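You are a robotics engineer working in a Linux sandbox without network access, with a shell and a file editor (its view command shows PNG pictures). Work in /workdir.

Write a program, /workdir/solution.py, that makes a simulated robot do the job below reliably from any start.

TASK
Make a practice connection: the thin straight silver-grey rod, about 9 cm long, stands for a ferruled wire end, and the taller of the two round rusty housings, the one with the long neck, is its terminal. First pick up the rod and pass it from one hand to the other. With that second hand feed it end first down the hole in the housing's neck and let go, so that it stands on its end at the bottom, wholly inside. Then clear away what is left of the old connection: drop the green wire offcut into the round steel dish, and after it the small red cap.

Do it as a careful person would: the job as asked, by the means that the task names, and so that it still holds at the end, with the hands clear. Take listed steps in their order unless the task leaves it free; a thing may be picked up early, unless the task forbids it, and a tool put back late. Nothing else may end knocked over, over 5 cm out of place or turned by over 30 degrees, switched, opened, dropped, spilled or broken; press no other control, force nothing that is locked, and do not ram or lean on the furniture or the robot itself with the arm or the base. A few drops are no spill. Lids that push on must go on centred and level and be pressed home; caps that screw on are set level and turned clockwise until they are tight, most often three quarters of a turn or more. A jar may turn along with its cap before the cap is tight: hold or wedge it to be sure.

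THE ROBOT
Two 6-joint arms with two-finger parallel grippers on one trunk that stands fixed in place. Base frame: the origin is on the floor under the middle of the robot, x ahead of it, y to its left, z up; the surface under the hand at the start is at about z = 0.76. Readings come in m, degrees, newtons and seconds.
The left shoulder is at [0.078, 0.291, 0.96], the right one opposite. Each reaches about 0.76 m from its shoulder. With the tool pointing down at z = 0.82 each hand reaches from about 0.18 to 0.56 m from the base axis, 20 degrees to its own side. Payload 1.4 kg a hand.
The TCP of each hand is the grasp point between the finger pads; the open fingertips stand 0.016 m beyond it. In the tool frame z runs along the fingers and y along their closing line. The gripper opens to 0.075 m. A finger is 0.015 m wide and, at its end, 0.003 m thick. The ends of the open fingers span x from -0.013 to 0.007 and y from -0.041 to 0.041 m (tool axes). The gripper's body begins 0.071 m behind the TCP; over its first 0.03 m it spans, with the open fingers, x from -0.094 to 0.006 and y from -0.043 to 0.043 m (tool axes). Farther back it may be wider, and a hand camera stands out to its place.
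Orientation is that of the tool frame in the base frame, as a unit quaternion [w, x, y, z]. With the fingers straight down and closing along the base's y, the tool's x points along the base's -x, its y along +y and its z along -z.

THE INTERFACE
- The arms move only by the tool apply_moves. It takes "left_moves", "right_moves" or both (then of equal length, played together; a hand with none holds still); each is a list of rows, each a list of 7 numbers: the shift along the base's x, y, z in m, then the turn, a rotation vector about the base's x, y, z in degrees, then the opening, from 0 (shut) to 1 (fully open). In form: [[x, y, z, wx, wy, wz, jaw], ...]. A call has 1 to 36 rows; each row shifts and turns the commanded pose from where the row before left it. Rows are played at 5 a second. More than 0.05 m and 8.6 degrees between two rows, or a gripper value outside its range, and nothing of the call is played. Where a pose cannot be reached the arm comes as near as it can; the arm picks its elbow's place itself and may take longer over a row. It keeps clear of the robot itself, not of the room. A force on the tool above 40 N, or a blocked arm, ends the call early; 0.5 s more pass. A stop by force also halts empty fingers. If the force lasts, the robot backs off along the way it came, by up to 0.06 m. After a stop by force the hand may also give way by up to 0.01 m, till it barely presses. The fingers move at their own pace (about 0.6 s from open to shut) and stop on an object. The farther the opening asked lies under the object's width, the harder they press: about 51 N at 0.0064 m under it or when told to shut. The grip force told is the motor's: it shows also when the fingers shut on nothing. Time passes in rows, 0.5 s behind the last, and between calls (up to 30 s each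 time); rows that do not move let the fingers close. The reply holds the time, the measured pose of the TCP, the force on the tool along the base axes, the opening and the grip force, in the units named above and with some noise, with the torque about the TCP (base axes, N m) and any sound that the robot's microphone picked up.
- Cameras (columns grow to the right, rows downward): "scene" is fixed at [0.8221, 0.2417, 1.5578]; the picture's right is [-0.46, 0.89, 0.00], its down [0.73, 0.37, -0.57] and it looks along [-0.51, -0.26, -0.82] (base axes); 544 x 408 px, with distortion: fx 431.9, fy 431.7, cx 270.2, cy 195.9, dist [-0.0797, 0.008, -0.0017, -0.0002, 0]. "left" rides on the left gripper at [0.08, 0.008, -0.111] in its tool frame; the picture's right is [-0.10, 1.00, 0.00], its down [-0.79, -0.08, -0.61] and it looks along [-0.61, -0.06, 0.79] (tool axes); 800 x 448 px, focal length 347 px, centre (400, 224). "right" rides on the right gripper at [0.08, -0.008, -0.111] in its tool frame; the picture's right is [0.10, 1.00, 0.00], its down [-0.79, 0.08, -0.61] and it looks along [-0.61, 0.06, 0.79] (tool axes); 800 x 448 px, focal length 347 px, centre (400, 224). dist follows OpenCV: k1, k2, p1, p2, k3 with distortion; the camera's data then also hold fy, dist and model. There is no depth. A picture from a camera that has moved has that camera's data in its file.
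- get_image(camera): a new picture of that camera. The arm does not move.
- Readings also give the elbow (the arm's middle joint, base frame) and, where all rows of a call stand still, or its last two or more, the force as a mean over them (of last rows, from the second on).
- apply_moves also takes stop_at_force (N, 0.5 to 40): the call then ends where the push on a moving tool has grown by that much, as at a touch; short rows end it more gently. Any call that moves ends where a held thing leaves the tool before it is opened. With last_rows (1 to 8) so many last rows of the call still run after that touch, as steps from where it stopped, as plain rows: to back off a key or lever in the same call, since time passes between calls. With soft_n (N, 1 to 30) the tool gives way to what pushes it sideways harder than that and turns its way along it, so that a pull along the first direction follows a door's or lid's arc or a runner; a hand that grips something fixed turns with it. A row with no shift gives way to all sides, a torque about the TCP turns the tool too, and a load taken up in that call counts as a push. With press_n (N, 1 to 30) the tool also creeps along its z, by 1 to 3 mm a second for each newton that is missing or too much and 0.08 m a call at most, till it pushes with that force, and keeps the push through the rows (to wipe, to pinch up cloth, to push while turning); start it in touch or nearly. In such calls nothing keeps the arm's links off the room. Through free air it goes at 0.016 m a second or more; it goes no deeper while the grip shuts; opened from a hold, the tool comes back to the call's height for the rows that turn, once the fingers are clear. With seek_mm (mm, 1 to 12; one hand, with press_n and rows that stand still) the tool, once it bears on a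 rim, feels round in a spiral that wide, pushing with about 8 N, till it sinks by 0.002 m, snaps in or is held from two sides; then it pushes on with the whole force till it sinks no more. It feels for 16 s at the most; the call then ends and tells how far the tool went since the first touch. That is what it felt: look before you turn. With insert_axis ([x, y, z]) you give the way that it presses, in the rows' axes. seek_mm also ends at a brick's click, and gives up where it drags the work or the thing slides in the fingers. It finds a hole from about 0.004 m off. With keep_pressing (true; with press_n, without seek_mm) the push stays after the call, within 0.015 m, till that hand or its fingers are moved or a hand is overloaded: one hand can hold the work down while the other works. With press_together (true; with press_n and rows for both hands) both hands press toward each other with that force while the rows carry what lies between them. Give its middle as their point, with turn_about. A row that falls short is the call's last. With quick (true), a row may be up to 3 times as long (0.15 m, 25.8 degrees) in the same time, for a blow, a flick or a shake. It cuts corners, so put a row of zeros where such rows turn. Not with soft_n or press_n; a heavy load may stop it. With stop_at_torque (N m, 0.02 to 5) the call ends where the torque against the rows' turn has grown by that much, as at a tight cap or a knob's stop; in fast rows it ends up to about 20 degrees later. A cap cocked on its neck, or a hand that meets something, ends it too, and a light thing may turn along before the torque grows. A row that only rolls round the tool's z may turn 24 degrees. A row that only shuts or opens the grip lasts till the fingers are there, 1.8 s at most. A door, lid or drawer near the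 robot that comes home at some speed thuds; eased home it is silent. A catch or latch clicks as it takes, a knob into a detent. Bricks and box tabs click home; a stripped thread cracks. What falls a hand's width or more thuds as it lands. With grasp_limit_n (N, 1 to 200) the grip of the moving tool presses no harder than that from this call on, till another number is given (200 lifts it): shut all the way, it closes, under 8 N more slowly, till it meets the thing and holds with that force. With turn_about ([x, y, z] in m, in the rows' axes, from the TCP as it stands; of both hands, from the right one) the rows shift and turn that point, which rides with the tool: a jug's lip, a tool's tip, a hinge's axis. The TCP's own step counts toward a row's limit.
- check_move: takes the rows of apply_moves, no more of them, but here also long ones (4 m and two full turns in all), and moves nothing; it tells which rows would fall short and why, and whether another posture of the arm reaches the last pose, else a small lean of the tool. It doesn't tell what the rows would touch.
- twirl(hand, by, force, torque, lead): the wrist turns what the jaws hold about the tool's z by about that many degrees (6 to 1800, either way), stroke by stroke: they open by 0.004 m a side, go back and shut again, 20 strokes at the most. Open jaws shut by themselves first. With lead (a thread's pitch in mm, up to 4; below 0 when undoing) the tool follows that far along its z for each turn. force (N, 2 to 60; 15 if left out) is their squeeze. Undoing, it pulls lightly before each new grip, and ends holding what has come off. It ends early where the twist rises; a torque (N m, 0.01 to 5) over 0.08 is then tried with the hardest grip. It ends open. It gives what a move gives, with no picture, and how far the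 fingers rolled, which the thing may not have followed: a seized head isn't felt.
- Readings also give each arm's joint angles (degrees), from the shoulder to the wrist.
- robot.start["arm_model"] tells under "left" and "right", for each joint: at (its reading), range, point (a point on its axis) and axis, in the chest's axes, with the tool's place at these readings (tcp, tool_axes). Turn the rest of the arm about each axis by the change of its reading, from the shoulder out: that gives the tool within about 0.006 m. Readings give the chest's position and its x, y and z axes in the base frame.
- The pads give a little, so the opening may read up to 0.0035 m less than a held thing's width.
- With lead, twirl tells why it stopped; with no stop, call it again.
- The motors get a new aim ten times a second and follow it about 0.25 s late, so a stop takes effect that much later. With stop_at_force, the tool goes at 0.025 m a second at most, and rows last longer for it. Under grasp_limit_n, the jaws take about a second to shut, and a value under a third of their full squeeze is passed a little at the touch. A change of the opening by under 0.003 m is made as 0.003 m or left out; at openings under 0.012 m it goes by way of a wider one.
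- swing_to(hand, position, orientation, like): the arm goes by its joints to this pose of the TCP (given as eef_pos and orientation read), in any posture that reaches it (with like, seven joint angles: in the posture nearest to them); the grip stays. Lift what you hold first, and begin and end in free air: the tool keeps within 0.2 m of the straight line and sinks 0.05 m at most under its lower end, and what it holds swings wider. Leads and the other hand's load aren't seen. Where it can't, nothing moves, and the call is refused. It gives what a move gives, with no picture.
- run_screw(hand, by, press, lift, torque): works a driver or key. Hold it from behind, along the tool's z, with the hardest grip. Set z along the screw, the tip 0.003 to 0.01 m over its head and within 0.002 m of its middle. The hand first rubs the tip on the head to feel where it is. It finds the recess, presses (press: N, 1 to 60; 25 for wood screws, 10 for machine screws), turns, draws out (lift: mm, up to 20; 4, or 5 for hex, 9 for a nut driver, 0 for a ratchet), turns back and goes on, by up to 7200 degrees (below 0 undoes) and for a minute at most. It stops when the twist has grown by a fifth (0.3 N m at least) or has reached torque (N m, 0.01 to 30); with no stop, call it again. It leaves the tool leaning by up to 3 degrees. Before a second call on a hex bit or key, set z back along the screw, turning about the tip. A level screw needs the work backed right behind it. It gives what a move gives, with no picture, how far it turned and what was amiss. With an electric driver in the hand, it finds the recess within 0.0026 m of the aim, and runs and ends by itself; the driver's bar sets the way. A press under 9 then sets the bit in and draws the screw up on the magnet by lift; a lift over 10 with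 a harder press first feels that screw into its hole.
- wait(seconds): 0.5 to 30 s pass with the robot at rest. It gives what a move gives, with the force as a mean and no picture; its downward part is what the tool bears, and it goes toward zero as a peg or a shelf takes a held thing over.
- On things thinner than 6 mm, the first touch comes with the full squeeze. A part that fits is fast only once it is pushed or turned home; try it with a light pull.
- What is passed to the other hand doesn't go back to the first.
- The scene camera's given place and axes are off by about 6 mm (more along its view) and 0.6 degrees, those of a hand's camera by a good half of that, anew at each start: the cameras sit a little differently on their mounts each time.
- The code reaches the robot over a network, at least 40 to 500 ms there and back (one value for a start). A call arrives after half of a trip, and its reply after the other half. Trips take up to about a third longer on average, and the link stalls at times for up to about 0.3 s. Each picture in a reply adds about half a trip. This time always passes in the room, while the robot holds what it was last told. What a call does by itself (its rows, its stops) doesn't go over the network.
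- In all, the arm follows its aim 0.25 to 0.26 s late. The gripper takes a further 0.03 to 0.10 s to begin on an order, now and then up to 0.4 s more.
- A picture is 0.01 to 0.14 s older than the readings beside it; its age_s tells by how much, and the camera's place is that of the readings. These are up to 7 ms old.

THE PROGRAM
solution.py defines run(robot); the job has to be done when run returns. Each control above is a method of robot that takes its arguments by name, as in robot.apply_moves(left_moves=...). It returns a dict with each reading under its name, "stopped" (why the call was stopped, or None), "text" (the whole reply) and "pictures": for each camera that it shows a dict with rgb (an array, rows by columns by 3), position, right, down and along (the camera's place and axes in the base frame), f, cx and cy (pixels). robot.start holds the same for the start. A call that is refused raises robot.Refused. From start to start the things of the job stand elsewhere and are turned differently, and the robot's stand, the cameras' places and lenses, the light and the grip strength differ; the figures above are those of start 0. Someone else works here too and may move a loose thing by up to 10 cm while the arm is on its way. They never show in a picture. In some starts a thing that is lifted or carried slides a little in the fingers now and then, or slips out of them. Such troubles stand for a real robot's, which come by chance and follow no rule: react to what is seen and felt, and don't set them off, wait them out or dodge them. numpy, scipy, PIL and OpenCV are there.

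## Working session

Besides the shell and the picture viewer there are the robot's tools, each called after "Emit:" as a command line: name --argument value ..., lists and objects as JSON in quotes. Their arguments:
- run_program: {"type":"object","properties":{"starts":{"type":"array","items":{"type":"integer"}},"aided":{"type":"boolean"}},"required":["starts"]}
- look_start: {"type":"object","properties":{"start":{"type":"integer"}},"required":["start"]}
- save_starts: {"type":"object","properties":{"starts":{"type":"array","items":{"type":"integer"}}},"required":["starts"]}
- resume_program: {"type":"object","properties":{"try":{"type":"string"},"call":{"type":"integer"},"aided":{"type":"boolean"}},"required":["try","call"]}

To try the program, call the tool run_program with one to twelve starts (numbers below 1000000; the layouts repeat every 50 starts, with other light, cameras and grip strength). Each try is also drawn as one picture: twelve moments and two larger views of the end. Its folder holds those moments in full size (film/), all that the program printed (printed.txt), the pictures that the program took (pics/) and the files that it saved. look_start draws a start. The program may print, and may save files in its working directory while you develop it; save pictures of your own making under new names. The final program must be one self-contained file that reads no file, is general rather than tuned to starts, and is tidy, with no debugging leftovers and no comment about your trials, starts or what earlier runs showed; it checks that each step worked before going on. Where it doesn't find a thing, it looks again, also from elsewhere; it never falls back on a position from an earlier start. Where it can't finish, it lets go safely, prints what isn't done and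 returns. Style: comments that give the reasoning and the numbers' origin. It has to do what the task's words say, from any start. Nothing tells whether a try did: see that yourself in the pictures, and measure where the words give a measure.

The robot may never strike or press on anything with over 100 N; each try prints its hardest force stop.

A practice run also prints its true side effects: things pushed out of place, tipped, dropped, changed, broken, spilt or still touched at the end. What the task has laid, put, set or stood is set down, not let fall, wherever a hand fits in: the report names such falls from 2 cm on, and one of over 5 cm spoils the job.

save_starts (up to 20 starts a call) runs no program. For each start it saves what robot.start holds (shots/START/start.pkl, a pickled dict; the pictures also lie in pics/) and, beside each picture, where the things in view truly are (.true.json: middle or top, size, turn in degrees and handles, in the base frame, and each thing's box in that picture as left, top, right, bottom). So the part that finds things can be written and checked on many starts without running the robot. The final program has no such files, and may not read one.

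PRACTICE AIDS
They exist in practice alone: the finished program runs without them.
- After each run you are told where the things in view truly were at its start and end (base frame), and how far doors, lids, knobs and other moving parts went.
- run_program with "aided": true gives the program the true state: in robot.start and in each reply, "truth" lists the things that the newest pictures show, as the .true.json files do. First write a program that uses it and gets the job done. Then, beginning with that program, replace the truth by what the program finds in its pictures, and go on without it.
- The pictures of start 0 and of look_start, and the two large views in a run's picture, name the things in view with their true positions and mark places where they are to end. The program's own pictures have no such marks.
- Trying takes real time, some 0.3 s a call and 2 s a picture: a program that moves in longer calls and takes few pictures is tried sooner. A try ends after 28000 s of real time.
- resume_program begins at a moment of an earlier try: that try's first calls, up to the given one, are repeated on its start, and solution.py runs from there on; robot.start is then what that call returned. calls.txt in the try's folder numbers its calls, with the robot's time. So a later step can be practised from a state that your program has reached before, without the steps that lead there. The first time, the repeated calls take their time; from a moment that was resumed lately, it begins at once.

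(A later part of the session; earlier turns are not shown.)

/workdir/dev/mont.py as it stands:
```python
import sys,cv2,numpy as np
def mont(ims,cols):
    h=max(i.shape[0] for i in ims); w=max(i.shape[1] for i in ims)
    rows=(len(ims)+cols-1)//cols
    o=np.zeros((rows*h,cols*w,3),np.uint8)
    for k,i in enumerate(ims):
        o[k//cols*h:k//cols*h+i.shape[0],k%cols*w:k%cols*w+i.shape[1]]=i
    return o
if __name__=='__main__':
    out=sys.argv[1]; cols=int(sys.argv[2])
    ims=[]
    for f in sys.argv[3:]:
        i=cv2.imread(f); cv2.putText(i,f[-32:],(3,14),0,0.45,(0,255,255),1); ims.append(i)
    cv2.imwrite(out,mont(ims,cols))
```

View /workdir/view/a.png

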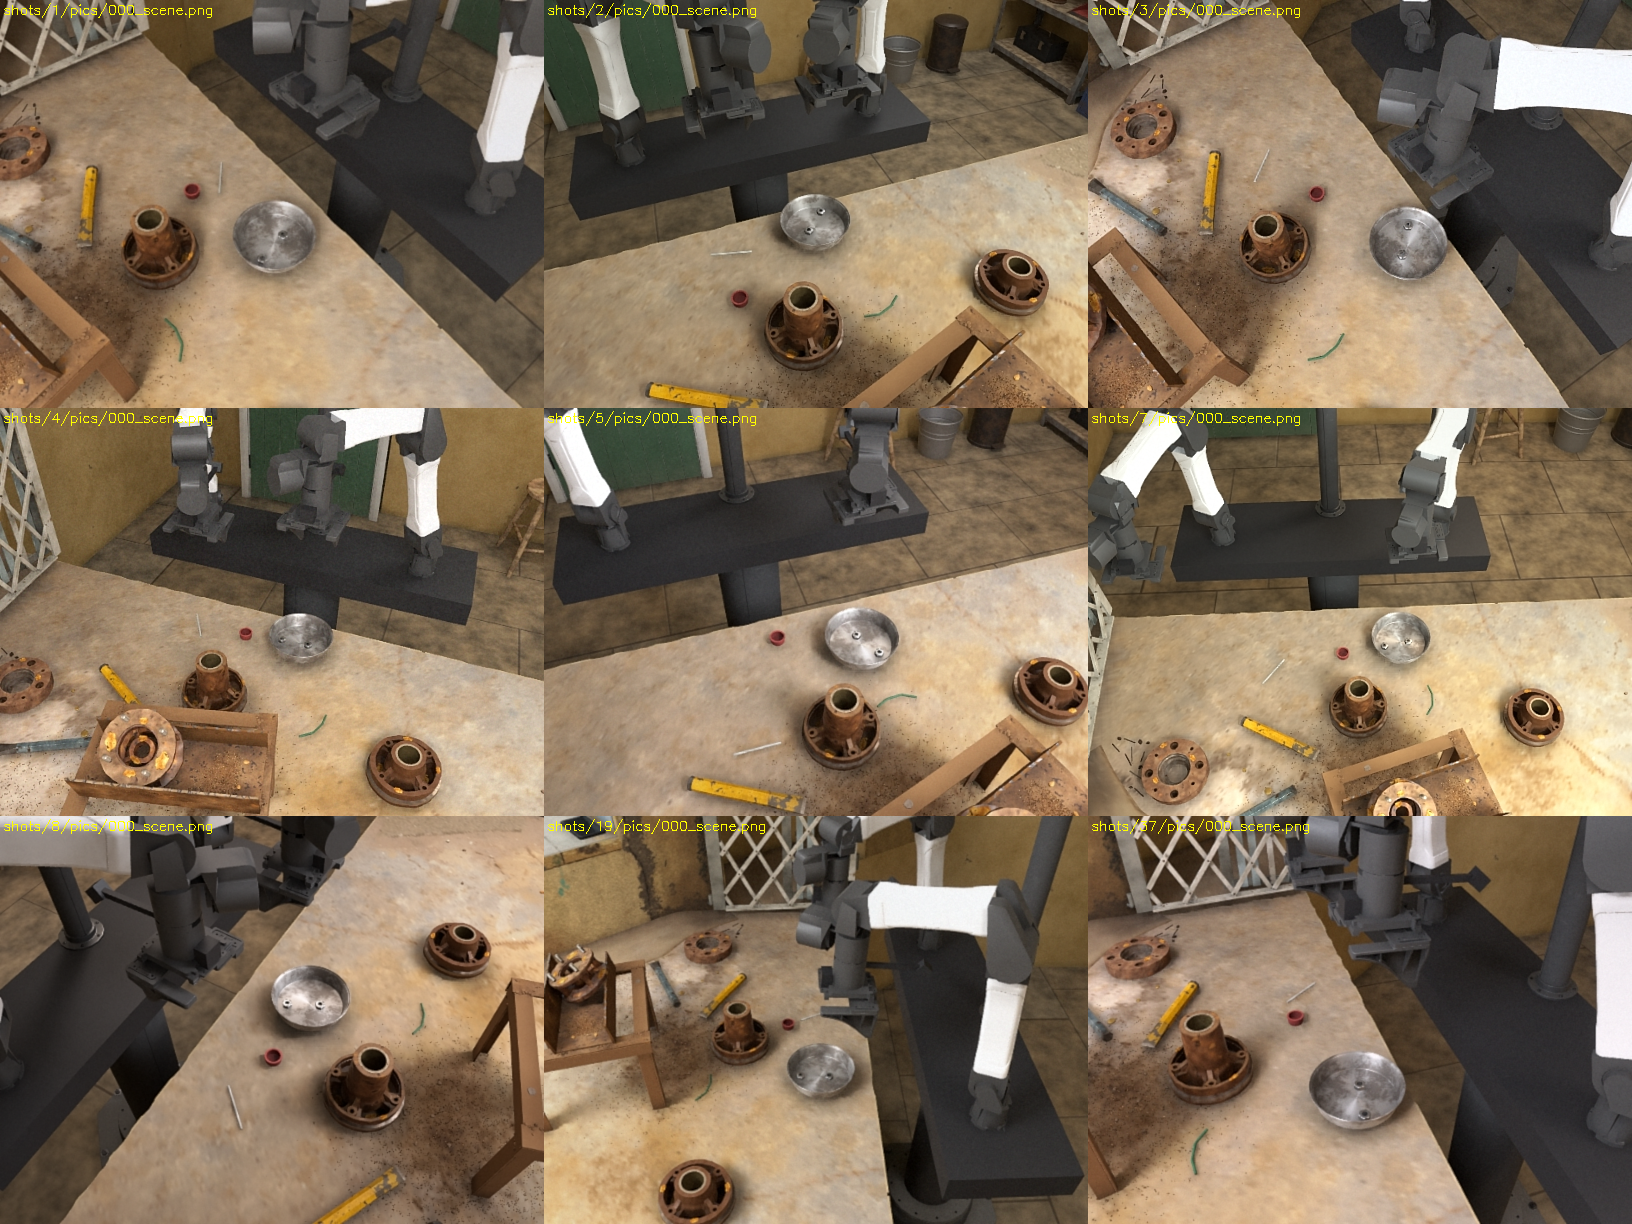

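View /workdir/view/b.png

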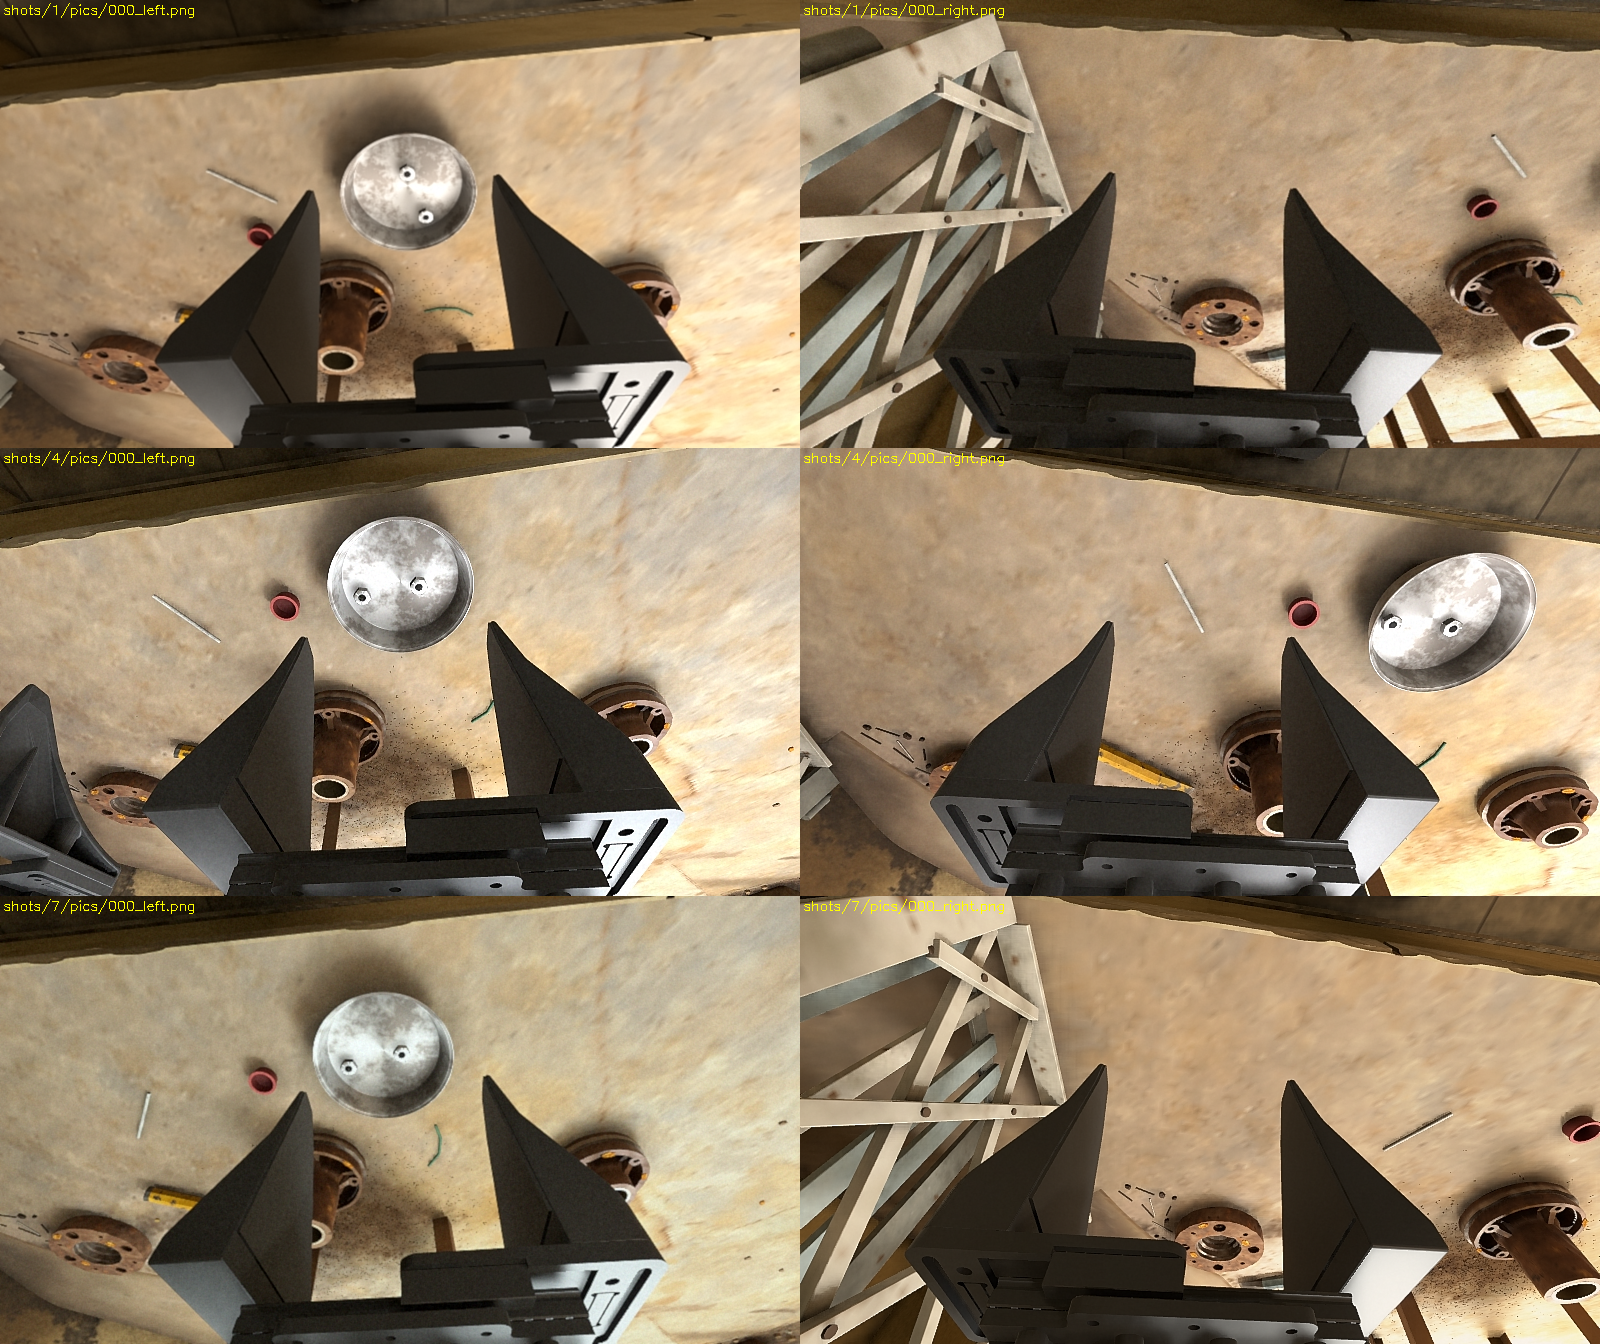

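```bash
cd /workdir; cat > solution.py <<'E'
import numpy as np, pickle, time, os
from scipy.spatial.transform import Rotation as Ro
def quat(q): return Ro.from_quat([q[1],q[2],q[3],q[0]]).as_matrix()
def run(robot):
    print(os.getcwd(), [a for a in dir(robot) if not a.startswith('_')])
    print(robot.start.keys()); print(robot.start.get('truth'))
    r=robot.apply_moves(right_moves=[[0.02,0,-0.01,0,0,0,1]]*3)
    print(r.keys(), r['pictures'].keys()); print(r['text'])
    r=robot.apply_moves(right_moves=[[0,0,0,0,0,0,1]]*3)
    print(r['text'])
    r=robot.wait(seconds=1); print(r.keys(), r['text'])
    r=robot.get_image(camera='right'); print(r.keys(), r['text'], r.get('truth'))
    r=robot.check_move(right_moves=[[0.3,0.1,-0.1,0,0,0,1]]); print(r.keys(), r['text'])
    for j in (0.5,0.2,0.0):
        r=robot.apply_moves(right_moves=[[0,0,0,0,0,0,j]]*3,left_moves=[[0,0,0,0,0,0,j]]*3)
        print(r['text'])
        for c in ('left','right','scene'): robot.get_image(camera=c)
    t=time.time(); a=np.random.rand(1000,1000); a@a; print('cpu',time.time()-t, os.cpu_count())
E
```

```text
(no output)
```

Emit:
run_program --starts '[0]' --aided true

```text
start 0: the program ran to its end; ended at 14 s after 17 calls; force stops 0; side effects: none; picture: runs/003_start0/film.png
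truly, at the start (base frame, m): welding rod stub middle [0.424, -0.209, 0.762], turned 68.0 degrees; green wire offcut middle [0.567, 0.207, 0.762], turned -87.0 degrees; steel parts dish middle [0.367, 0.185, 0.781], turned -6.0 degrees; red thread cap middle [0.376, -0.052, 0.768], turned 113.0 degrees; nut middle [0.325, 0.169, 0.778], turned -6.0 degrees; nut middle [0.387, 0.183, 0.778], turned -6.0 degrees; tall bearing housing middle [0.56, 0.0, 0.819], turned -90.0 degrees; yellow cold chisel middle [0.621, -0.185, 0.771], turned 62.0 degrees
truly, at the end (base frame, m): welding rod stub middle [0.424, -0.209, 0.762], turned 68.0 degrees; tall housing bush top [0.56, 0.0, 0.76], turned -115.0 degrees; green wire offcut middle [0.567, 0.207, 0.762], turned -87.0 degrees; steel parts dish middle [0.367, 0.185, 0.781], turned -6.0 degrees; red thread cap middle [0.376, -0.052, 0.768], turned 113.0 degrees; nut middle [0.325, 0.169, 0.778], turned -6.0 degrees; nut middle [0.387, 0.183, 0.778], turned -6.0 degrees; tall bearing housing middle [0.56, 0.0, 0.819], turned -90.0 degrees; yellow cold chisel middle [0.621, -0.185, 0.771], turned 62.0 degrees; brass slug middle [0.74, -0.207, 0.761], turned -90.0 degrees
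.1
left_joint angles: [27.4, 9.4, 0.0, 91.4, 79.3, 89.6, 27.3]
left_elbow: [0.1158, 0.271, 1.2199]
right_eef_pos: [0.3608, -0.1363, 0.9645]
right_orientation: [0.0, -0.001, 1.0, -0.004]
right_ft_force: [-4.0, -1.2, -1.1]
right_mean force: [-5.04, -2.12, -2.17]
right_torque: [-0.01, 0.02, -0.02]
right_opening: 0.038
right_grip_force: 0.0
right_joint angles: [25.6, 24.7, 0.0, 78.0, 77.5, 90.4, 25.5]
right_elbow: [0.1772, -0.2439, 1.2001]
left joints allow a turn about the tool's z of: [150.0, -90.0]
right joints allow a turn about the tool's z of: [90.0, -150.0]
chest position: [0.0002, -0.0, 0.96]
chest axes: [[1.0, 0.0, 0.0], [0.0, 1.0, 0.0], [0.0, 0.0, 1.0]]
time: 9.7
left_eef_pos: [0.2951, 0.1546, 0.9935]
left_orientation: [-0.002, 0.0, 1.0, -0.003]
left_ft_force: [-0.7, 0.3, -0.3]
left_mean force: [-0.02, -0.01, 0.13]
left_torque: [0.05, 0.0, -0.02]
left_opening: 0.015
left_grip_force: 0.0
left_joint angles: [27.4, 9.4, 0.0, 91.4, 79.3, 89.6, 27.3]
left_elbow: [0.1158, 0.271, 1.2199]
right_eef_pos: [0.361, -0.1363, 0.9645]
right_orientation: [0.001, -0.001, 1.0, -0.004]
right_ft_force: [-1.7, -0.8, -1.1]
right_mean force: [-2.48, -0.84, -0.55]
right_torque: [-0.01, 0.02, -0.06]
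right_opening: 0.015
right_grip_force: 0.0
right_joint angles: [25.6, 24.7, 0.0, 78.0, 77.4, 90.4, 25.5]
right_elbow: [0.1772, -0.2439, 1.2001]
left joints allow a turn about the tool's z of: [150.0, -90.0]
right joints allow a turn about the tool's z of: [90.0, -150.0]
chest position: [0.0002, -0.0, 0.96]
chest axes: [[1.0, 0.0, 0.0], [0.0, 1.0, 0.0], [0.0, 0.0, 1.0]]
time: 12.5
left_eef_pos: [0.2951, 0.1546, 0.9935]
left_orientation: [-0.002, 0.0, 1.0, -0.003]
left_ft_force: [-0.6, -0.8, 0.5]
left_mean force: [0.11, 0.19, -0.21]
left_torque: [-0.01, 0.03, -0.01]
left_opening: 0.0
left_grip_force: 39.1
left_joint angles: [27.3, 9.4, 0.0, 91.4, 79.3, 89.6, 27.3]
left_elbow: [0.1158, 0.271, 1.2199]
right_eef_pos: [0.3611, -0.1363, 0.9646]
right_orientation: [0.001, -0.001, 1.0, -0.004]
right_ft_force: [-3.6, -1.2, -1.7]
right_mean force: [-3.65, -1.57, -1.7]
right_torque: [-0.04, -0.01, 0.01]
right_opening: 0.0
right_grip_force: 39.1
right_joint angles: [25.6, 24.7, 0.0, 77.9, 77.5, 90.4, 25.5]
right_elbow: [0.178, -0.2441, 1.1998]
left joints allow a turn about the tool's z of: [150.0, -90.0]
right joints allow a turn about the tool's z of: [90.0, -150.0]
chest position: [0.0002, -0.0, 0.96]
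chest axes: [[1.0, 0.0, 0.0], [0.0, 1.0, 0.0], [0.0, 0.0, 1.0]]
cpu 0.0626366138458252 2
```

```bash
cd /workdir; ls runs/003_start0 runs/003_start0/*/; cat runs/003_start0/calls.txt | cut -c1-200; head -c 7500 runs/003_start0/printed.txt | cut -c1-700 | grep -v '^left_\|^chest'
```

```text
runs/003_start0:
calls.txt
film
film.png
pics
printed.txt
solution.py

runs/003_start0/film/:
00_0s.png
01_0s.png
02_5s.png
03_5s.png
04_8s.png
05_8s.png
06_11s.png
07_11s.png
08_14s.png
09_14s.png
10_14s.png
11_14s.png

runs/003_start0/pics/:
000_left.json
000_left.png
000_right.json
000_right.png
000_scene.json
000_scene.png
004_right.json
004_right.png
008_left.json
008_left.png
009_right.json
009_right.png
010_scene.json
010_scene.png
012_left.json
012_left.png
013_right.json
013_right.png
014_scene.json
014_scene.png
016_left.json
016_left.png
017_right.json
017_right.png
018_scene.json
018_scene.png
1 1.3 s apply_moves
2 2.7 s apply_moves
3 4.5 s wait
4 4.7 s get_image
5 5.2 s check_move
6 6.9 s apply_moves
7 7.2 s get_image
8 7.6 s get_image
9 8.0 s get_image
10 9.7 s apply_moves
11 10.0 s get_image
12 10.4 s get_image
13 10.8 s get_image
14 12.5 s apply_moves
15 12.8 s get_image
16 13.2 s get_image
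17 13.6 s get_image
/workdir/runs/003_start0 ['Refused', 'start']
dict_keys(['stopped', 'text', 'time', 'left_eef_pos', 'left_orientation', 'left_ft_force', 'left_torque', 'left_opening', 'left_grip_force', 'left_joint angles', 'left_elbow', 'right_eef_pos', 'right_orientation', 'right_ft_force', 'right_torque', 'right_opening', 'right_grip_force', 'right_joint angles', 'right_elbow', 'chest position', 'chest axes', 'truth', 'pictures', 'arm_model'])
[{'name': 'welding rod stub', 'centre': [0.424, -0.209, 0.762], 'size': [0.085, 0.004, 0.004], 'yaw': 68.0, 'tilt': 0, 'foot_top_z': [0.76, 0.764]}, {'name': 'green wire offcut', 'centre': [0.567, 0.207, 0.762], 'size': [0.028, 0.08, 0.006], 'yaw': -87.0, 'tilt': 0, 'foot_top_z': [0.759, 0.765]}, {'name': 'steel parts dish', 'centre': [0.367, 0.185, 0.781], 'size': [0.15, 0.146, 0.042], 'yaw': -6.0, 'tilt': 0, 'foot_top_z': [0.76, 0.802]}, {'name': 'red thread cap', 'centre': [0.376, -0.052, 0.768], 'size': [0.032, 0.032, 0.016], 'yaw': 113.0, 'tilt': 0, 'foot_top_z': [0.76, 0.776]}, {'name': 'nut', 'centre': [0.325, 0.169, 0.778], 'size': [0.019, 0.016, 0.008], 'yaw': -6.0, 'tilt': 0, 'foot
dict_keys(['stopped', 'text', 'time', 'left_eef_pos', 'left_orientation', 'left_ft_force', 'left_torque', 'left_opening', 'left_grip_force', 'left_joint angles', 'left_elbow', 'right_eef_pos', 'right_orientation', 'right_ft_force', 'right_torque', 'right_opening', 'right_grip_force', 'right_joint angles', 'right_elbow', "right joints allow a turn about the tool's z of", 'chest position', 'chest axes', 'truth', 'pictures']) dict_keys([])
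time: 1.3
right_eef_pos: [0.3598, -0.1366, 0.9645]
right_orientation: [-0.001, -0.001, 1.0, -0.004]
right_ft_force: [-6.2, -2.1, -2.0]
right_torque: [-0.01, 0.03, -0.05]
right_opening: 0.075
right_grip_force: 0.1
right_joint angles: [25.6, 24.5, 0.0, 78.3, 77.5, 90.4, 25.5]
right_elbow: [0.1772, -0.2439, 1.2001]
right joints allow a turn about the tool's z of: [90.0, -150.0]
time: 2.7
right_eef_pos: [0.3599, -0.1366, 0.9645]
right_orientation: [0.0, -0.001, 1.0, -0.004]
right_ft_force: [-3.7, -1.6, -1.3]
right_mean force: [-4.45, -1.56, -1.73]
right_torque: [-0.03, 0.02, -0.02]
right_opening: 0.075
right_grip_force: 0.0
right_joint angles: [25.6, 24.5, 0.0, 78.2, 77.5, 90.4, 25.5]
right_elbow: [0.1772, -0.2439, 1.2001]
right joints allow a turn about the tool's z of: [90.0, -150.0]
dict_keys(['stopped', 'text', 'time', 'left_eef_pos', 'left_orientation', 'left_ft_force', 'left_mean force', 'left_torque', 'left_opening', 'left_grip_force', 'left_joint angles', 'left_elbow', 'right_eef_pos', 'right_orientation', 'right_ft_force', 'right_mean force', 'right_torque', 'right_opening', 'right_grip_force', 'right_joint angles', 'right_elbow', 'chest position', 'chest axes', 'truth', 'pictures']) time: 4.5
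right_eef_pos: [0.36, -0.1366, 0.9645]
right_orientation: [0.0, -0.001, 1.0, -0.004]
right_ft_force: [-3.9, -0.5, -2.0]
right_mean force: [-4.38, -1.5, -1.6]
right_torque: [-0.05, 0.01, -0.03]
right_opening: 0.075
right_grip_force: 0.1
right_joint angles: [25.6, 24.5, 0.0, 78.2, 77.5, 90.4, 25.5]
right_elbow: [0.1772, -0.2439, 1.2001]
dict_keys(['stopped', 'text', 'taken', 'truth', 'pictures']) taken [{'name': 'welding rod stub', 'centre': [0.424, -0.209, 0.762], 'size': [0.085, 0.004, 0.004], 'yaw': 68.0, 'tilt': 0, 'foot_top_z': [0.76, 0.764]}, {'name': 'green wire offcut', 'centre': [0.567, 0.207, 0.762], 'size': [0.028, 0.08, 0.006], 'yaw': -87.0, 'tilt': 0, 'foot_top_z': [0.759, 0.765]}, {'name': 'steel parts dish', 'centre': [0.367, 0.185, 0.781], 'size': [0.15, 0.146, 0.042], 'yaw': -6.0, 'tilt': 0, 'foot_top_z': [0.76, 0.802]}, {'name': 'red thread cap', 'centre': [0.376, -0.052, 0.768], 'size': [0.032, 0.032, 0.016], 'yaw': 113.0, 'tilt': 0, 'foot_top_z': [0.76, 0.776]}, {'name': 'nut', 'centre': [0.325, 0.169, 0
dict_keys(['stopped', 'text', 'right hand would fall short', 'truth', 'pictures']) right hand would fall short: row 1 (row 1: joint 4 at its end (1 is at the shoulder); short by 0.236 m and 0.0 degrees; no clear posture reaches the last pose from here)
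time: 6.9
right_eef_pos: [0.3608, -0.1363, 0.9645]
right_orientation: [0.0, -0.001, 1.0, -0.004]
right_ft_force: [-4.0, -1.2, -1.1]
right_mean force: [-5.04, -2.12, -2.17]
right_torque: [-0.01, 0.02, -0.02]
right_opening: 0.038
right_grip_force: 0.0
right_joint angles: [25.6, 24.7, 0.0, 78.0, 77.5, 90.4, 25.5]
right_elbow: [0.1772, -0.2439, 1.2001]
left joints allow a turn about the tool's z of: [150.0, -90.0]
right joints allow a turn about the tool's z of: [90.0, -150.0]
time: 9.7
```

```bash
cd /workdir; python3 dev/mont.py view/b.png 2 runs/003_start0/pics/{008_left,009_right,012_left,013_right,016_left,017_right}.png; python3 -c "
import cv2
print(cv2.imread('runs/003_start0/film.png').shape, cv2.imread('runs/003_start0/film/11_14s.png').shape)"
```

```text
(1000, 1280, 3) (400, 640, 3)
```

View /workdir/view/b.png

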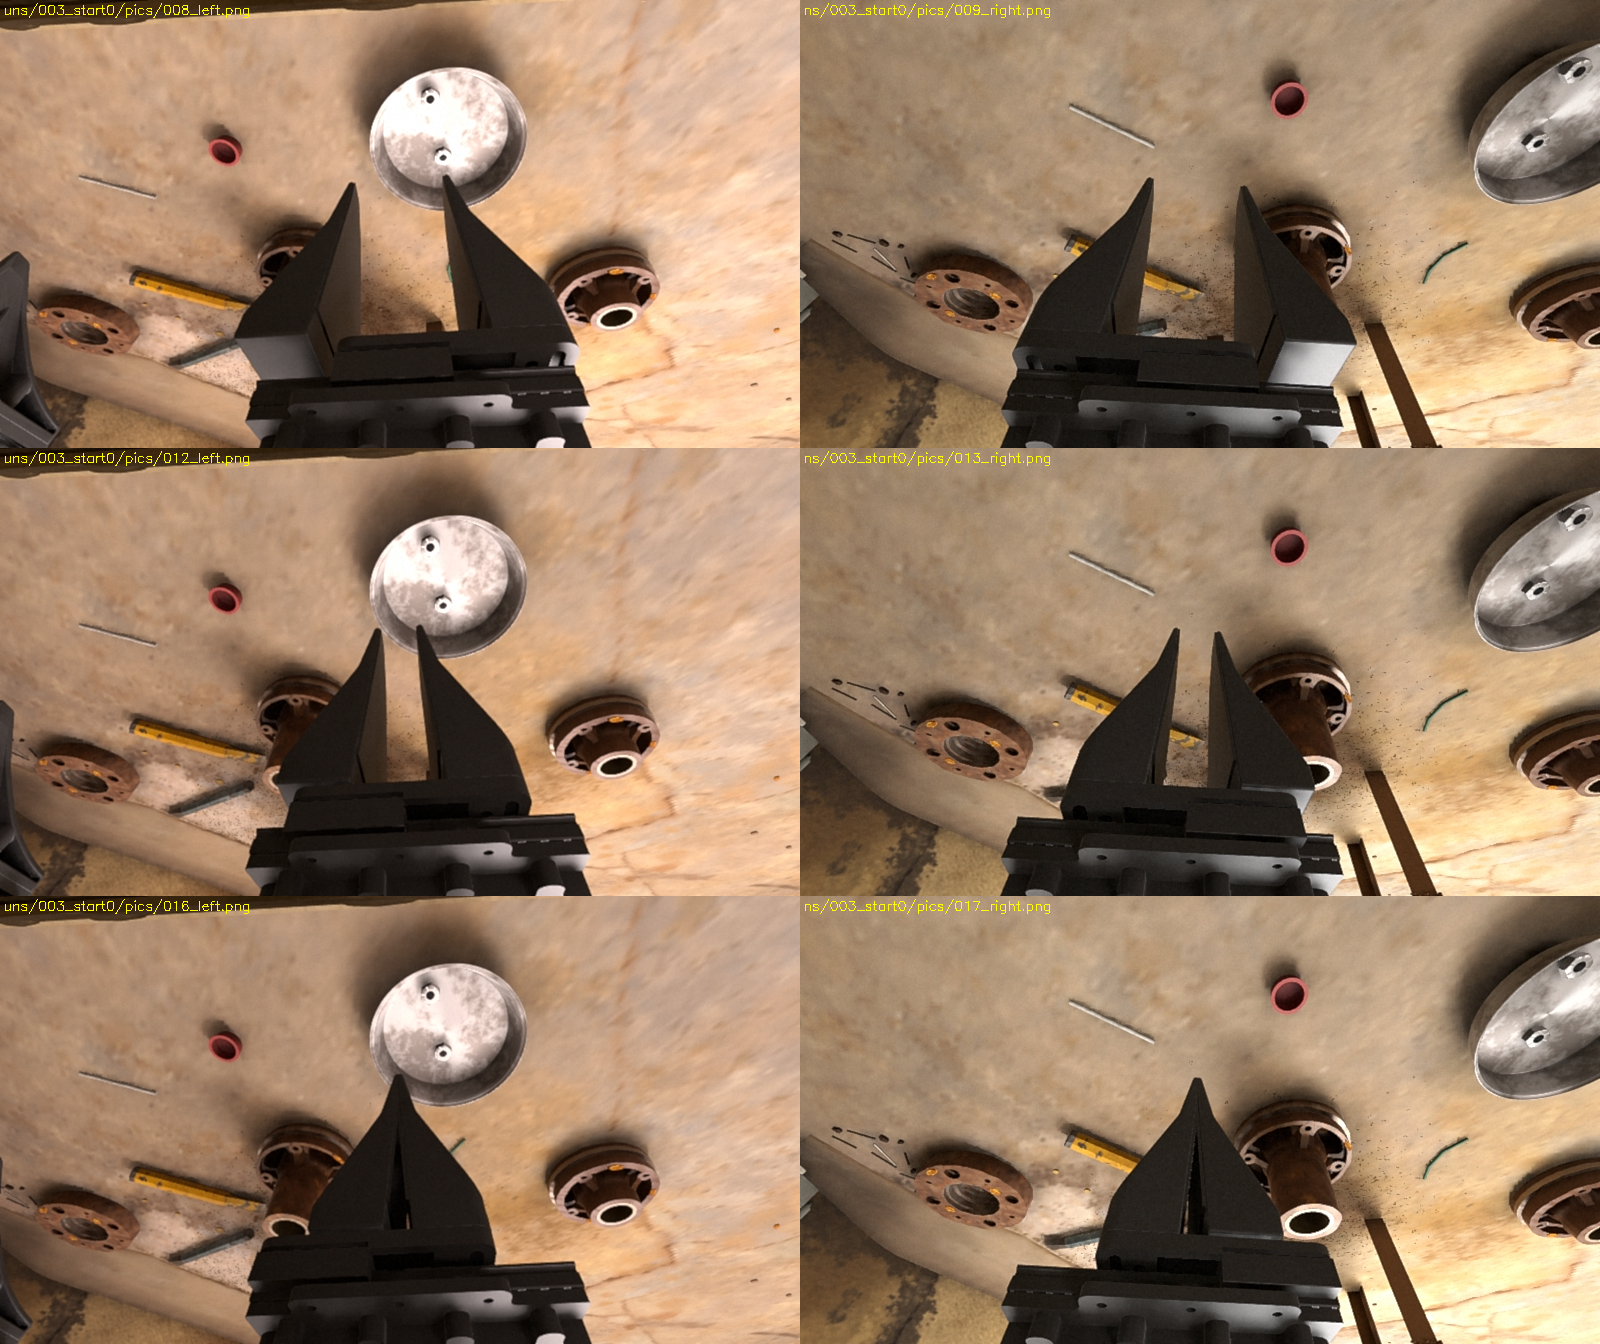

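View /workdir/runs/003_start0/film.png

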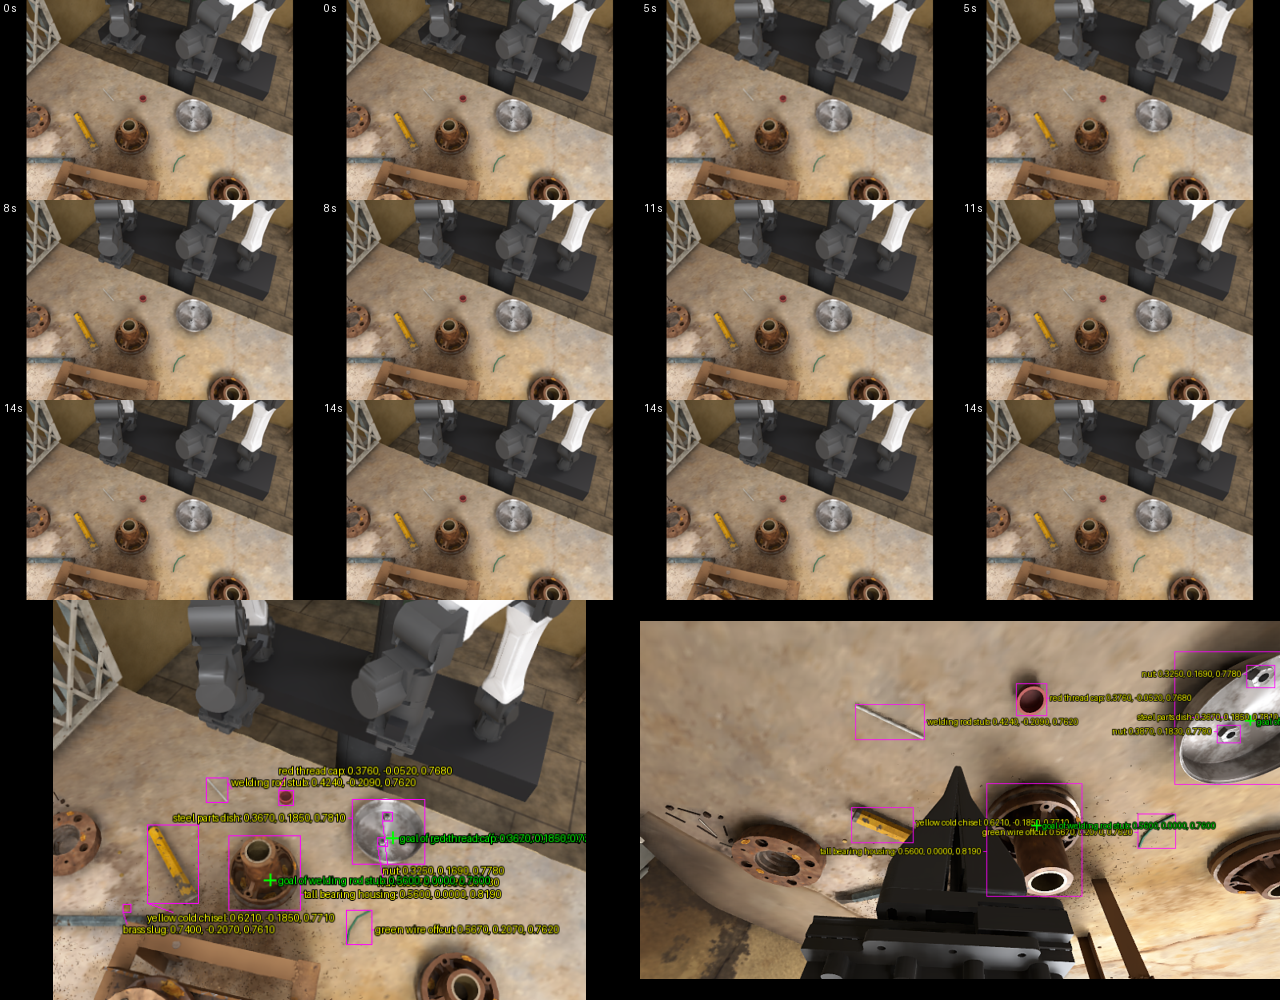

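```bash
cd /workdir; cat > dev/pnp0.py <<'E'
import json,pickle,os,numpy as np,cv2
from scipy.optimize import least_squares
from scipy.spatial.transform import Rotation as Ro
def shape(t):
    c=np.array(t['centre']); n=t['name']; a=np.linspace(0,2*np.pi,48,endpoint=False)
    ring=lambda r,z:np.c_[c[0]+r*np.cos(a),c[1]+r*np.sin(a),np.full(48,z)]
    if n=='red thread cap': return np.r_[ring(.016,.776),ring(.0145,.76)]
    if n=='nut': return np.r_[ring(.009,.774),ring(.009,.782)]
    if n=='steel parts dish': return np.r_[ring(.074,.802),ring(.06,.76)]
    if n=='welding rod stub':
        y=np.radians(t['yaw']); u=np.array([np.cos(y),np.sin(y),0]); v=np.array([-u[1],u[0],0])
        return np.array([c+s*.0425*u+.002*(np.cos(b)*v+np.sin(b)*np.array([0,0,1])) for s in(-1,1) for b in a[::6]])
    if n=='green wire offcut': return None
for s in range(40):
    d=pickle.load(open(f'shots/{s}/start.pkl','rb')); out=''
    for cam in ['left','right','scene']:
        p=d['pictures'][cam]; R0=np.c_[p['right'],p['down'],p['along']]; H,W=p['rgb'].shape[:2]
        ob=[(shape(t),np.array(t['box'],float),t['name']) for t in json.load(open(f'shots/{s}/pics/000_{cam}.true.json'))['things'] if 'box' in t and 'centre' in t and shape(t) is not None]
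        if len(ob)<4: out+=' |'+' '*52; continue
        def res(x):
            R=Ro.from_rotvec(x[:3]).as_matrix()@R0; r=[]
            for P,b,n in ob:
                q=(P-p['position']-x[3:])@R; xy=q[:,:2]/q[:,2:]
                if 'dist' in p:
                    r2=(xy**2).sum(1,keepdims=True); xy=xy*(1+p['dist'][0]*r2+p['dist'][1]*r2**2)
                uv=xy*p['f']+[p['cx'],p['cy']]
                r+=list(np.r_[uv.min(0),uv.max(0)]-b)
            return np.r_[r,x[3:]/0.01]
        o=least_squares(res,np.zeros(6),loss='soft_l1'); o=least_squares(res,o.x,loss='cauchy')
        Rt=Ro.from_rotvec(o.x[:3]).as_matrix()
        if cam!='scene':
            tcp=np.array(d[cam+'_eef_pos']); dt=p['position']+o.x[3:]+Rt@(tcp-p['position'])-tcp
        else: dt=o.x[3:]
        out+=f" |{cam[0]} rot{np.degrees(o.x[:3]).round(1)} tcp{(dt*1e3).round(0)} e{np.median(abs(o.fun)):.1f}"
    print(s,out)
E
python3 dev/pnp0.py
```

```text
0  |l rot[-1.8 -1.3  2.5] tcp[-1. -3.  4.] e0.4 |r rot[-0.  -2.6  0.1] tcp[-5.  6.  4.] e0.2 |s rot[ 0.5 -0.  -0.6] tcp[-1.  1. -1.] e0.2
1  |l rot[0.9 1.6 0.5] tcp[-1.  5. -4.] e0.3 |                                                     |s rot[-0.1  0.8 -0.2] tcp[-1.  1.  0.] e0.2
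2  |l rot[-0.9 -0.1  1.7] tcp[ 2. -1. -7.] e0.3 |r rot[ 0.7 -2.2 -2.5] tcp[-2. 15.  5.] e0.3 |s rot[ 0.5  0.3 -0.6] tcp[ 4. -2. -1.] e0.4
3  |l rot[ 0.8 -1.5  3. ] tcp[ 7.  1. -9.] e0.4 |                                                     |s rot[ 0.1 -0.1 -0.2] tcp[-3. -2. -5.] e0.3
4  |l rot[ 0.1 -0.1 -2. ] tcp[ 5.  4. -6.] e0.4 |r rot[-2.6  4.8  1.3] tcp[ 3. -8.  2.] e0.3 |s rot[0.3 0.5 0.6] tcp[-1. -0.  0.] e0.2
5  |l rot[1.8 2.  2.4] tcp[-1. -1. -3.] e0.3 |                                                     |s rot[ 0.2 -0.4 -0.3] tcp[-4.  1. -1.] e0.3
6  |l rot[ 0.1 -1.6  3.7] tcp[-1.  6. -5.] e0.6 |r rot[-1.2 -2.1  2.8] tcp[1. 1. 3.] e0.2 |s rot[0.1 0.7 0.6] tcp[-3. -1. -6.] e0.3
7  |l rot[1.2 0.6 0.5] tcp[ 0.  6. -3.] e0.3 |                                                     |s rot[ 0.7 -0.1 -0.4] tcp[ 3. -1.  3.] e0.3
8  |l rot[ 1.3  1.1 -2.3] tcp[13.  2. -5.] e0.3 |r rot[-0.4  0.1 -3.6] tcp[-2. -1. -5.] e0.4 |s rot[ 0.2 -0.3  0.3] tcp[ 1. -1.  1.] e0.1
9  |l rot[1.3 0.1 1.3] tcp[ -2.   2. -10.] e0.3 |r rot[-1.6 -0.   0.8] tcp[ 0. -1.  4.] e0.3 |s rot[-0.2 -0.   0.3] tcp[17. -3.  3.] e0.4
10  |l rot[1.2 1.6 0.5] tcp[ 5.  8. -9.] e0.3 |                                                     |s rot[ 0.2  0.3 -0.3] tcp[4. 1. 6.] e0.2
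11  |l rot[ 2.7  0.9 -6.1] tcp[ 3. 13.  0.] e0.4 |r rot[ 1.3 -1.2 -2.4] tcp[-1.  6.  4.] e0.3 |s rot[-0.   0.  -0.4] tcp[1. 3. 2.] e0.3
12  |l rot[ 3.   1.5 -1.4] tcp[ 5.  7. -2.] e0.5 |                                                     |s rot[-0.2  0.2 -0.1] tcp[-0.  3.  1.] e0.1
13  |l rot[ 0.8 -0.5  3.4] tcp[ 3. -1. -5.] e0.5 |r rot[-0.6 -1.4 -0.7] tcp[-4.  2.  3.] e0.3 |s rot[-0.  -0.  -0.3] tcp[-0. -2. -4.] e0.2
14  |l rot[ 2.9 -1.4  0.4] tcp[ 8. -1. -4.] e0.4 |                                                     |s rot[-0.5  0.9  0.3] tcp[-3.  2. -6.] e0.3
15  |l rot[0.6 1.2 0.6] tcp[ 5.  3. -7.] e0.4 |                                                     |s rot[ 0.5 -0.1 -0.1] tcp[-6.  1. -3.] e0.4
16  |l rot[ 2.9  3.3 -1.5] tcp[ 8. 16. -7.] e0.2 |                                                     |s rot[-0.1  0.1  0.1] tcp[2. 3. 3.] e0.3
17  |l rot[-1.4  1.2  0.9] tcp[-0.  4. -8.] e0.3 |r rot[-3.7  0.6 -0.9] tcp[ 0.  1. -3.] e0.2 |s rot[-0.6 -0.5 -0.3] tcp[-2. -3. -3.] e0.2
18  |l rot[-0.1  0.4  2.3] tcp[-1.  8. -2.] e0.5 |r rot[ 2.9  2.  -0.2] tcp[-1. 12.  1.] e0.4 |s rot[ 0.2 -0.1  0.9] tcp[-2.  1. -4.] e0.2
19  |l rot[-0.1 -1.9  0.2] tcp[ 2.  1. -3.] e0.3 |r rot[-0.3 -0.2 -0.7] tcp[ 4.  3. -3.] e0.3 |s rot[ 0.  -0.1  0.5] tcp[ 0.  2. -1.] e0.2
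20  |l rot[ 0.2 -0.2 -0.6] tcp[  3.  -0. -10.] e0.2 |r rot[ 1.3  1.1 -2.6] tcp[-4.  1.  4.] e0.2 |s rot[-0.1  0.6 -0.2] tcp[-1.  3.  1.] e0.2
21  |l rot[-0.1 -2.4  0.2] tcp[ 3. -4.  2.] e0.3 |                                                     |s rot[-0.6  0.4 -0.2] tcp[3. 2. 3.] e0.3
22  |l rot[-0.3 -0.3 -1.7] tcp[ 7.  1. -9.] e0.2 |                                                     |s rot[ 0.6  0.2 -0.2] tcp[1. 3. 1.] e0.2
23  |l rot[ 3.7  3.3 -1. ] tcp[ 5. 13. -1.] e0.3 |r rot[-0.8  4.   0.3] tcp[-3. -2.  4.] e0.3 |s rot[-0.5  0.1 -0.1] tcp[-1. -1. -2.] e0.3
24  |l rot[ 0.7  1.7 -4.3] tcp[ 1.  7. -4.] e0.3 |                                                     |s rot[-0.5 -0.4  0.6] tcp[ 3.  2. 14.] e0.3
25  |l rot[-2.9 -1.7  1.2] tcp[ 3.  1. -4.] e0.4 |                                                     |s rot[0.1 0.  0.2] tcp[ 1. -1. -0.] e0.3
26  |l rot[-2.1 -3.4 -2.1] tcp[-2. -4. -4.] e0.4 |r rot[ 1.2 -1.7  0.5] tcp[4. 6. 5.] e0.3 |s rot[-0.4 -0.5  0.2] tcp[-1.  1. -2.] e0.4
27  |l rot[-0.1 -0.9  2.8] tcp[-1.  1.  1.] e0.3 |                                                     |s rot[ 0.  -0.1 -0.8] tcp[ -6.  -3. -11.] e0.3
28  |l rot[-0.3 -2.  -1.1] tcp[-2. -0.  1.] e0.4 |                                                     |s rot[ 0.  -0.2 -0.2] tcp[ 2. -1.  0.] e0.3
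29  |l rot[-1.1 -0.9  0.5] tcp[ 7. -1. -8.] e0.3 |                                                     |s rot[ 0.2 -0.1 -0.6] tcp[ 2.  1. 12.] e0.3
30  |l rot[-0.2  2.3  3. ] tcp[ 8.  3. -6.] e0.3 |r rot[-6.6  0.4  2.5] tcp[-1. -6. -5.] e0.4 |s rot[-0.4  0.4  0.6] tcp[ 0.  2. -3.] e0.3
31  |l rot[2.6 1.6 2.9] tcp[ 0. 14.  2.] e0.4 |r rot[ 0.3 -3.3 -1.9] tcp[ 7.  9. -2.] e0.2 |s rot[-0.4 -0.2 -0.2] tcp[ 1.  5. 12.] e0.5
32  |l rot[ 1.8  2.5 -1.3] tcp[ 7. 10. -9.] e0.4 |r rot[ 0.9 -4.1 -0.8] tcp[ 1.  6. -2.] e0.4 |s rot[-0.2 -0.9 -0. ] tcp[-2.  1. -2.] e0.2
33  |l rot[-2.5 -3.7  1.6] tcp[  1. -10.  -9.] e0.3 |r rot[-3.4  0.2  1.8] tcp[  3.  -6. -11.] e0.3 |s rot[ 0.1 -0.3 -0.4] tcp[-1.  0. -0.] e0.3
34  |l rot[-0.2  0.5  1.5] tcp[ 2.  5. -5.] e0.2 |r rot[-1.3  1.2  0.7] tcp[ 4. -1. -3.] e0.3 |s rot[ 0.2 -1.   0.3] tcp[ 2. -1.  0.] e0.3
35  |l rot[ 1.6  1.4 -2.4] tcp[ 3.  8. -3.] e0.3 |r rot[ 1.9 -1.2  1.2] tcp[ 6.  3. -7.] e0.3 |s rot[0.1 0.2 0.7] tcp[-17.   1. -10.] e0.3
36  |l rot[-2.3 -2.5 -2.3] tcp[ 0. -5. -2.] e0.3 |r rot[-1.   2.   2.3] tcp[ 7. -0. -6.] e0.3 |s rot[-0.1  0.4 -0.5] tcp[ 2. -1.  0.] e0.3
37  |l rot[-0.1 -2.  -0.5] tcp[ 6. -4. -6.] e0.4 |r rot[-0.3  2.7 -2.9] tcp[ 9. -1. -3.] e0.4 |s rot[-0.3  1.4 -0.1] tcp[-3. -1. -3.] e0.3
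38  |l rot[-2.  -2.3 -3.3] tcp[-3. -6. -0.] e0.4 |                                                     |s rot[ 0.3  0.2 -0.3] tcp[ 4. -3.  1.] e0.3
39  |l rot[-1.3 -1.7 -0.5] tcp[ 5. -4. -6.] e0.4 |                                                     |s rot[-0.1  0.3  0.5] tcp[ 1. -0.  0.] e0.4
```

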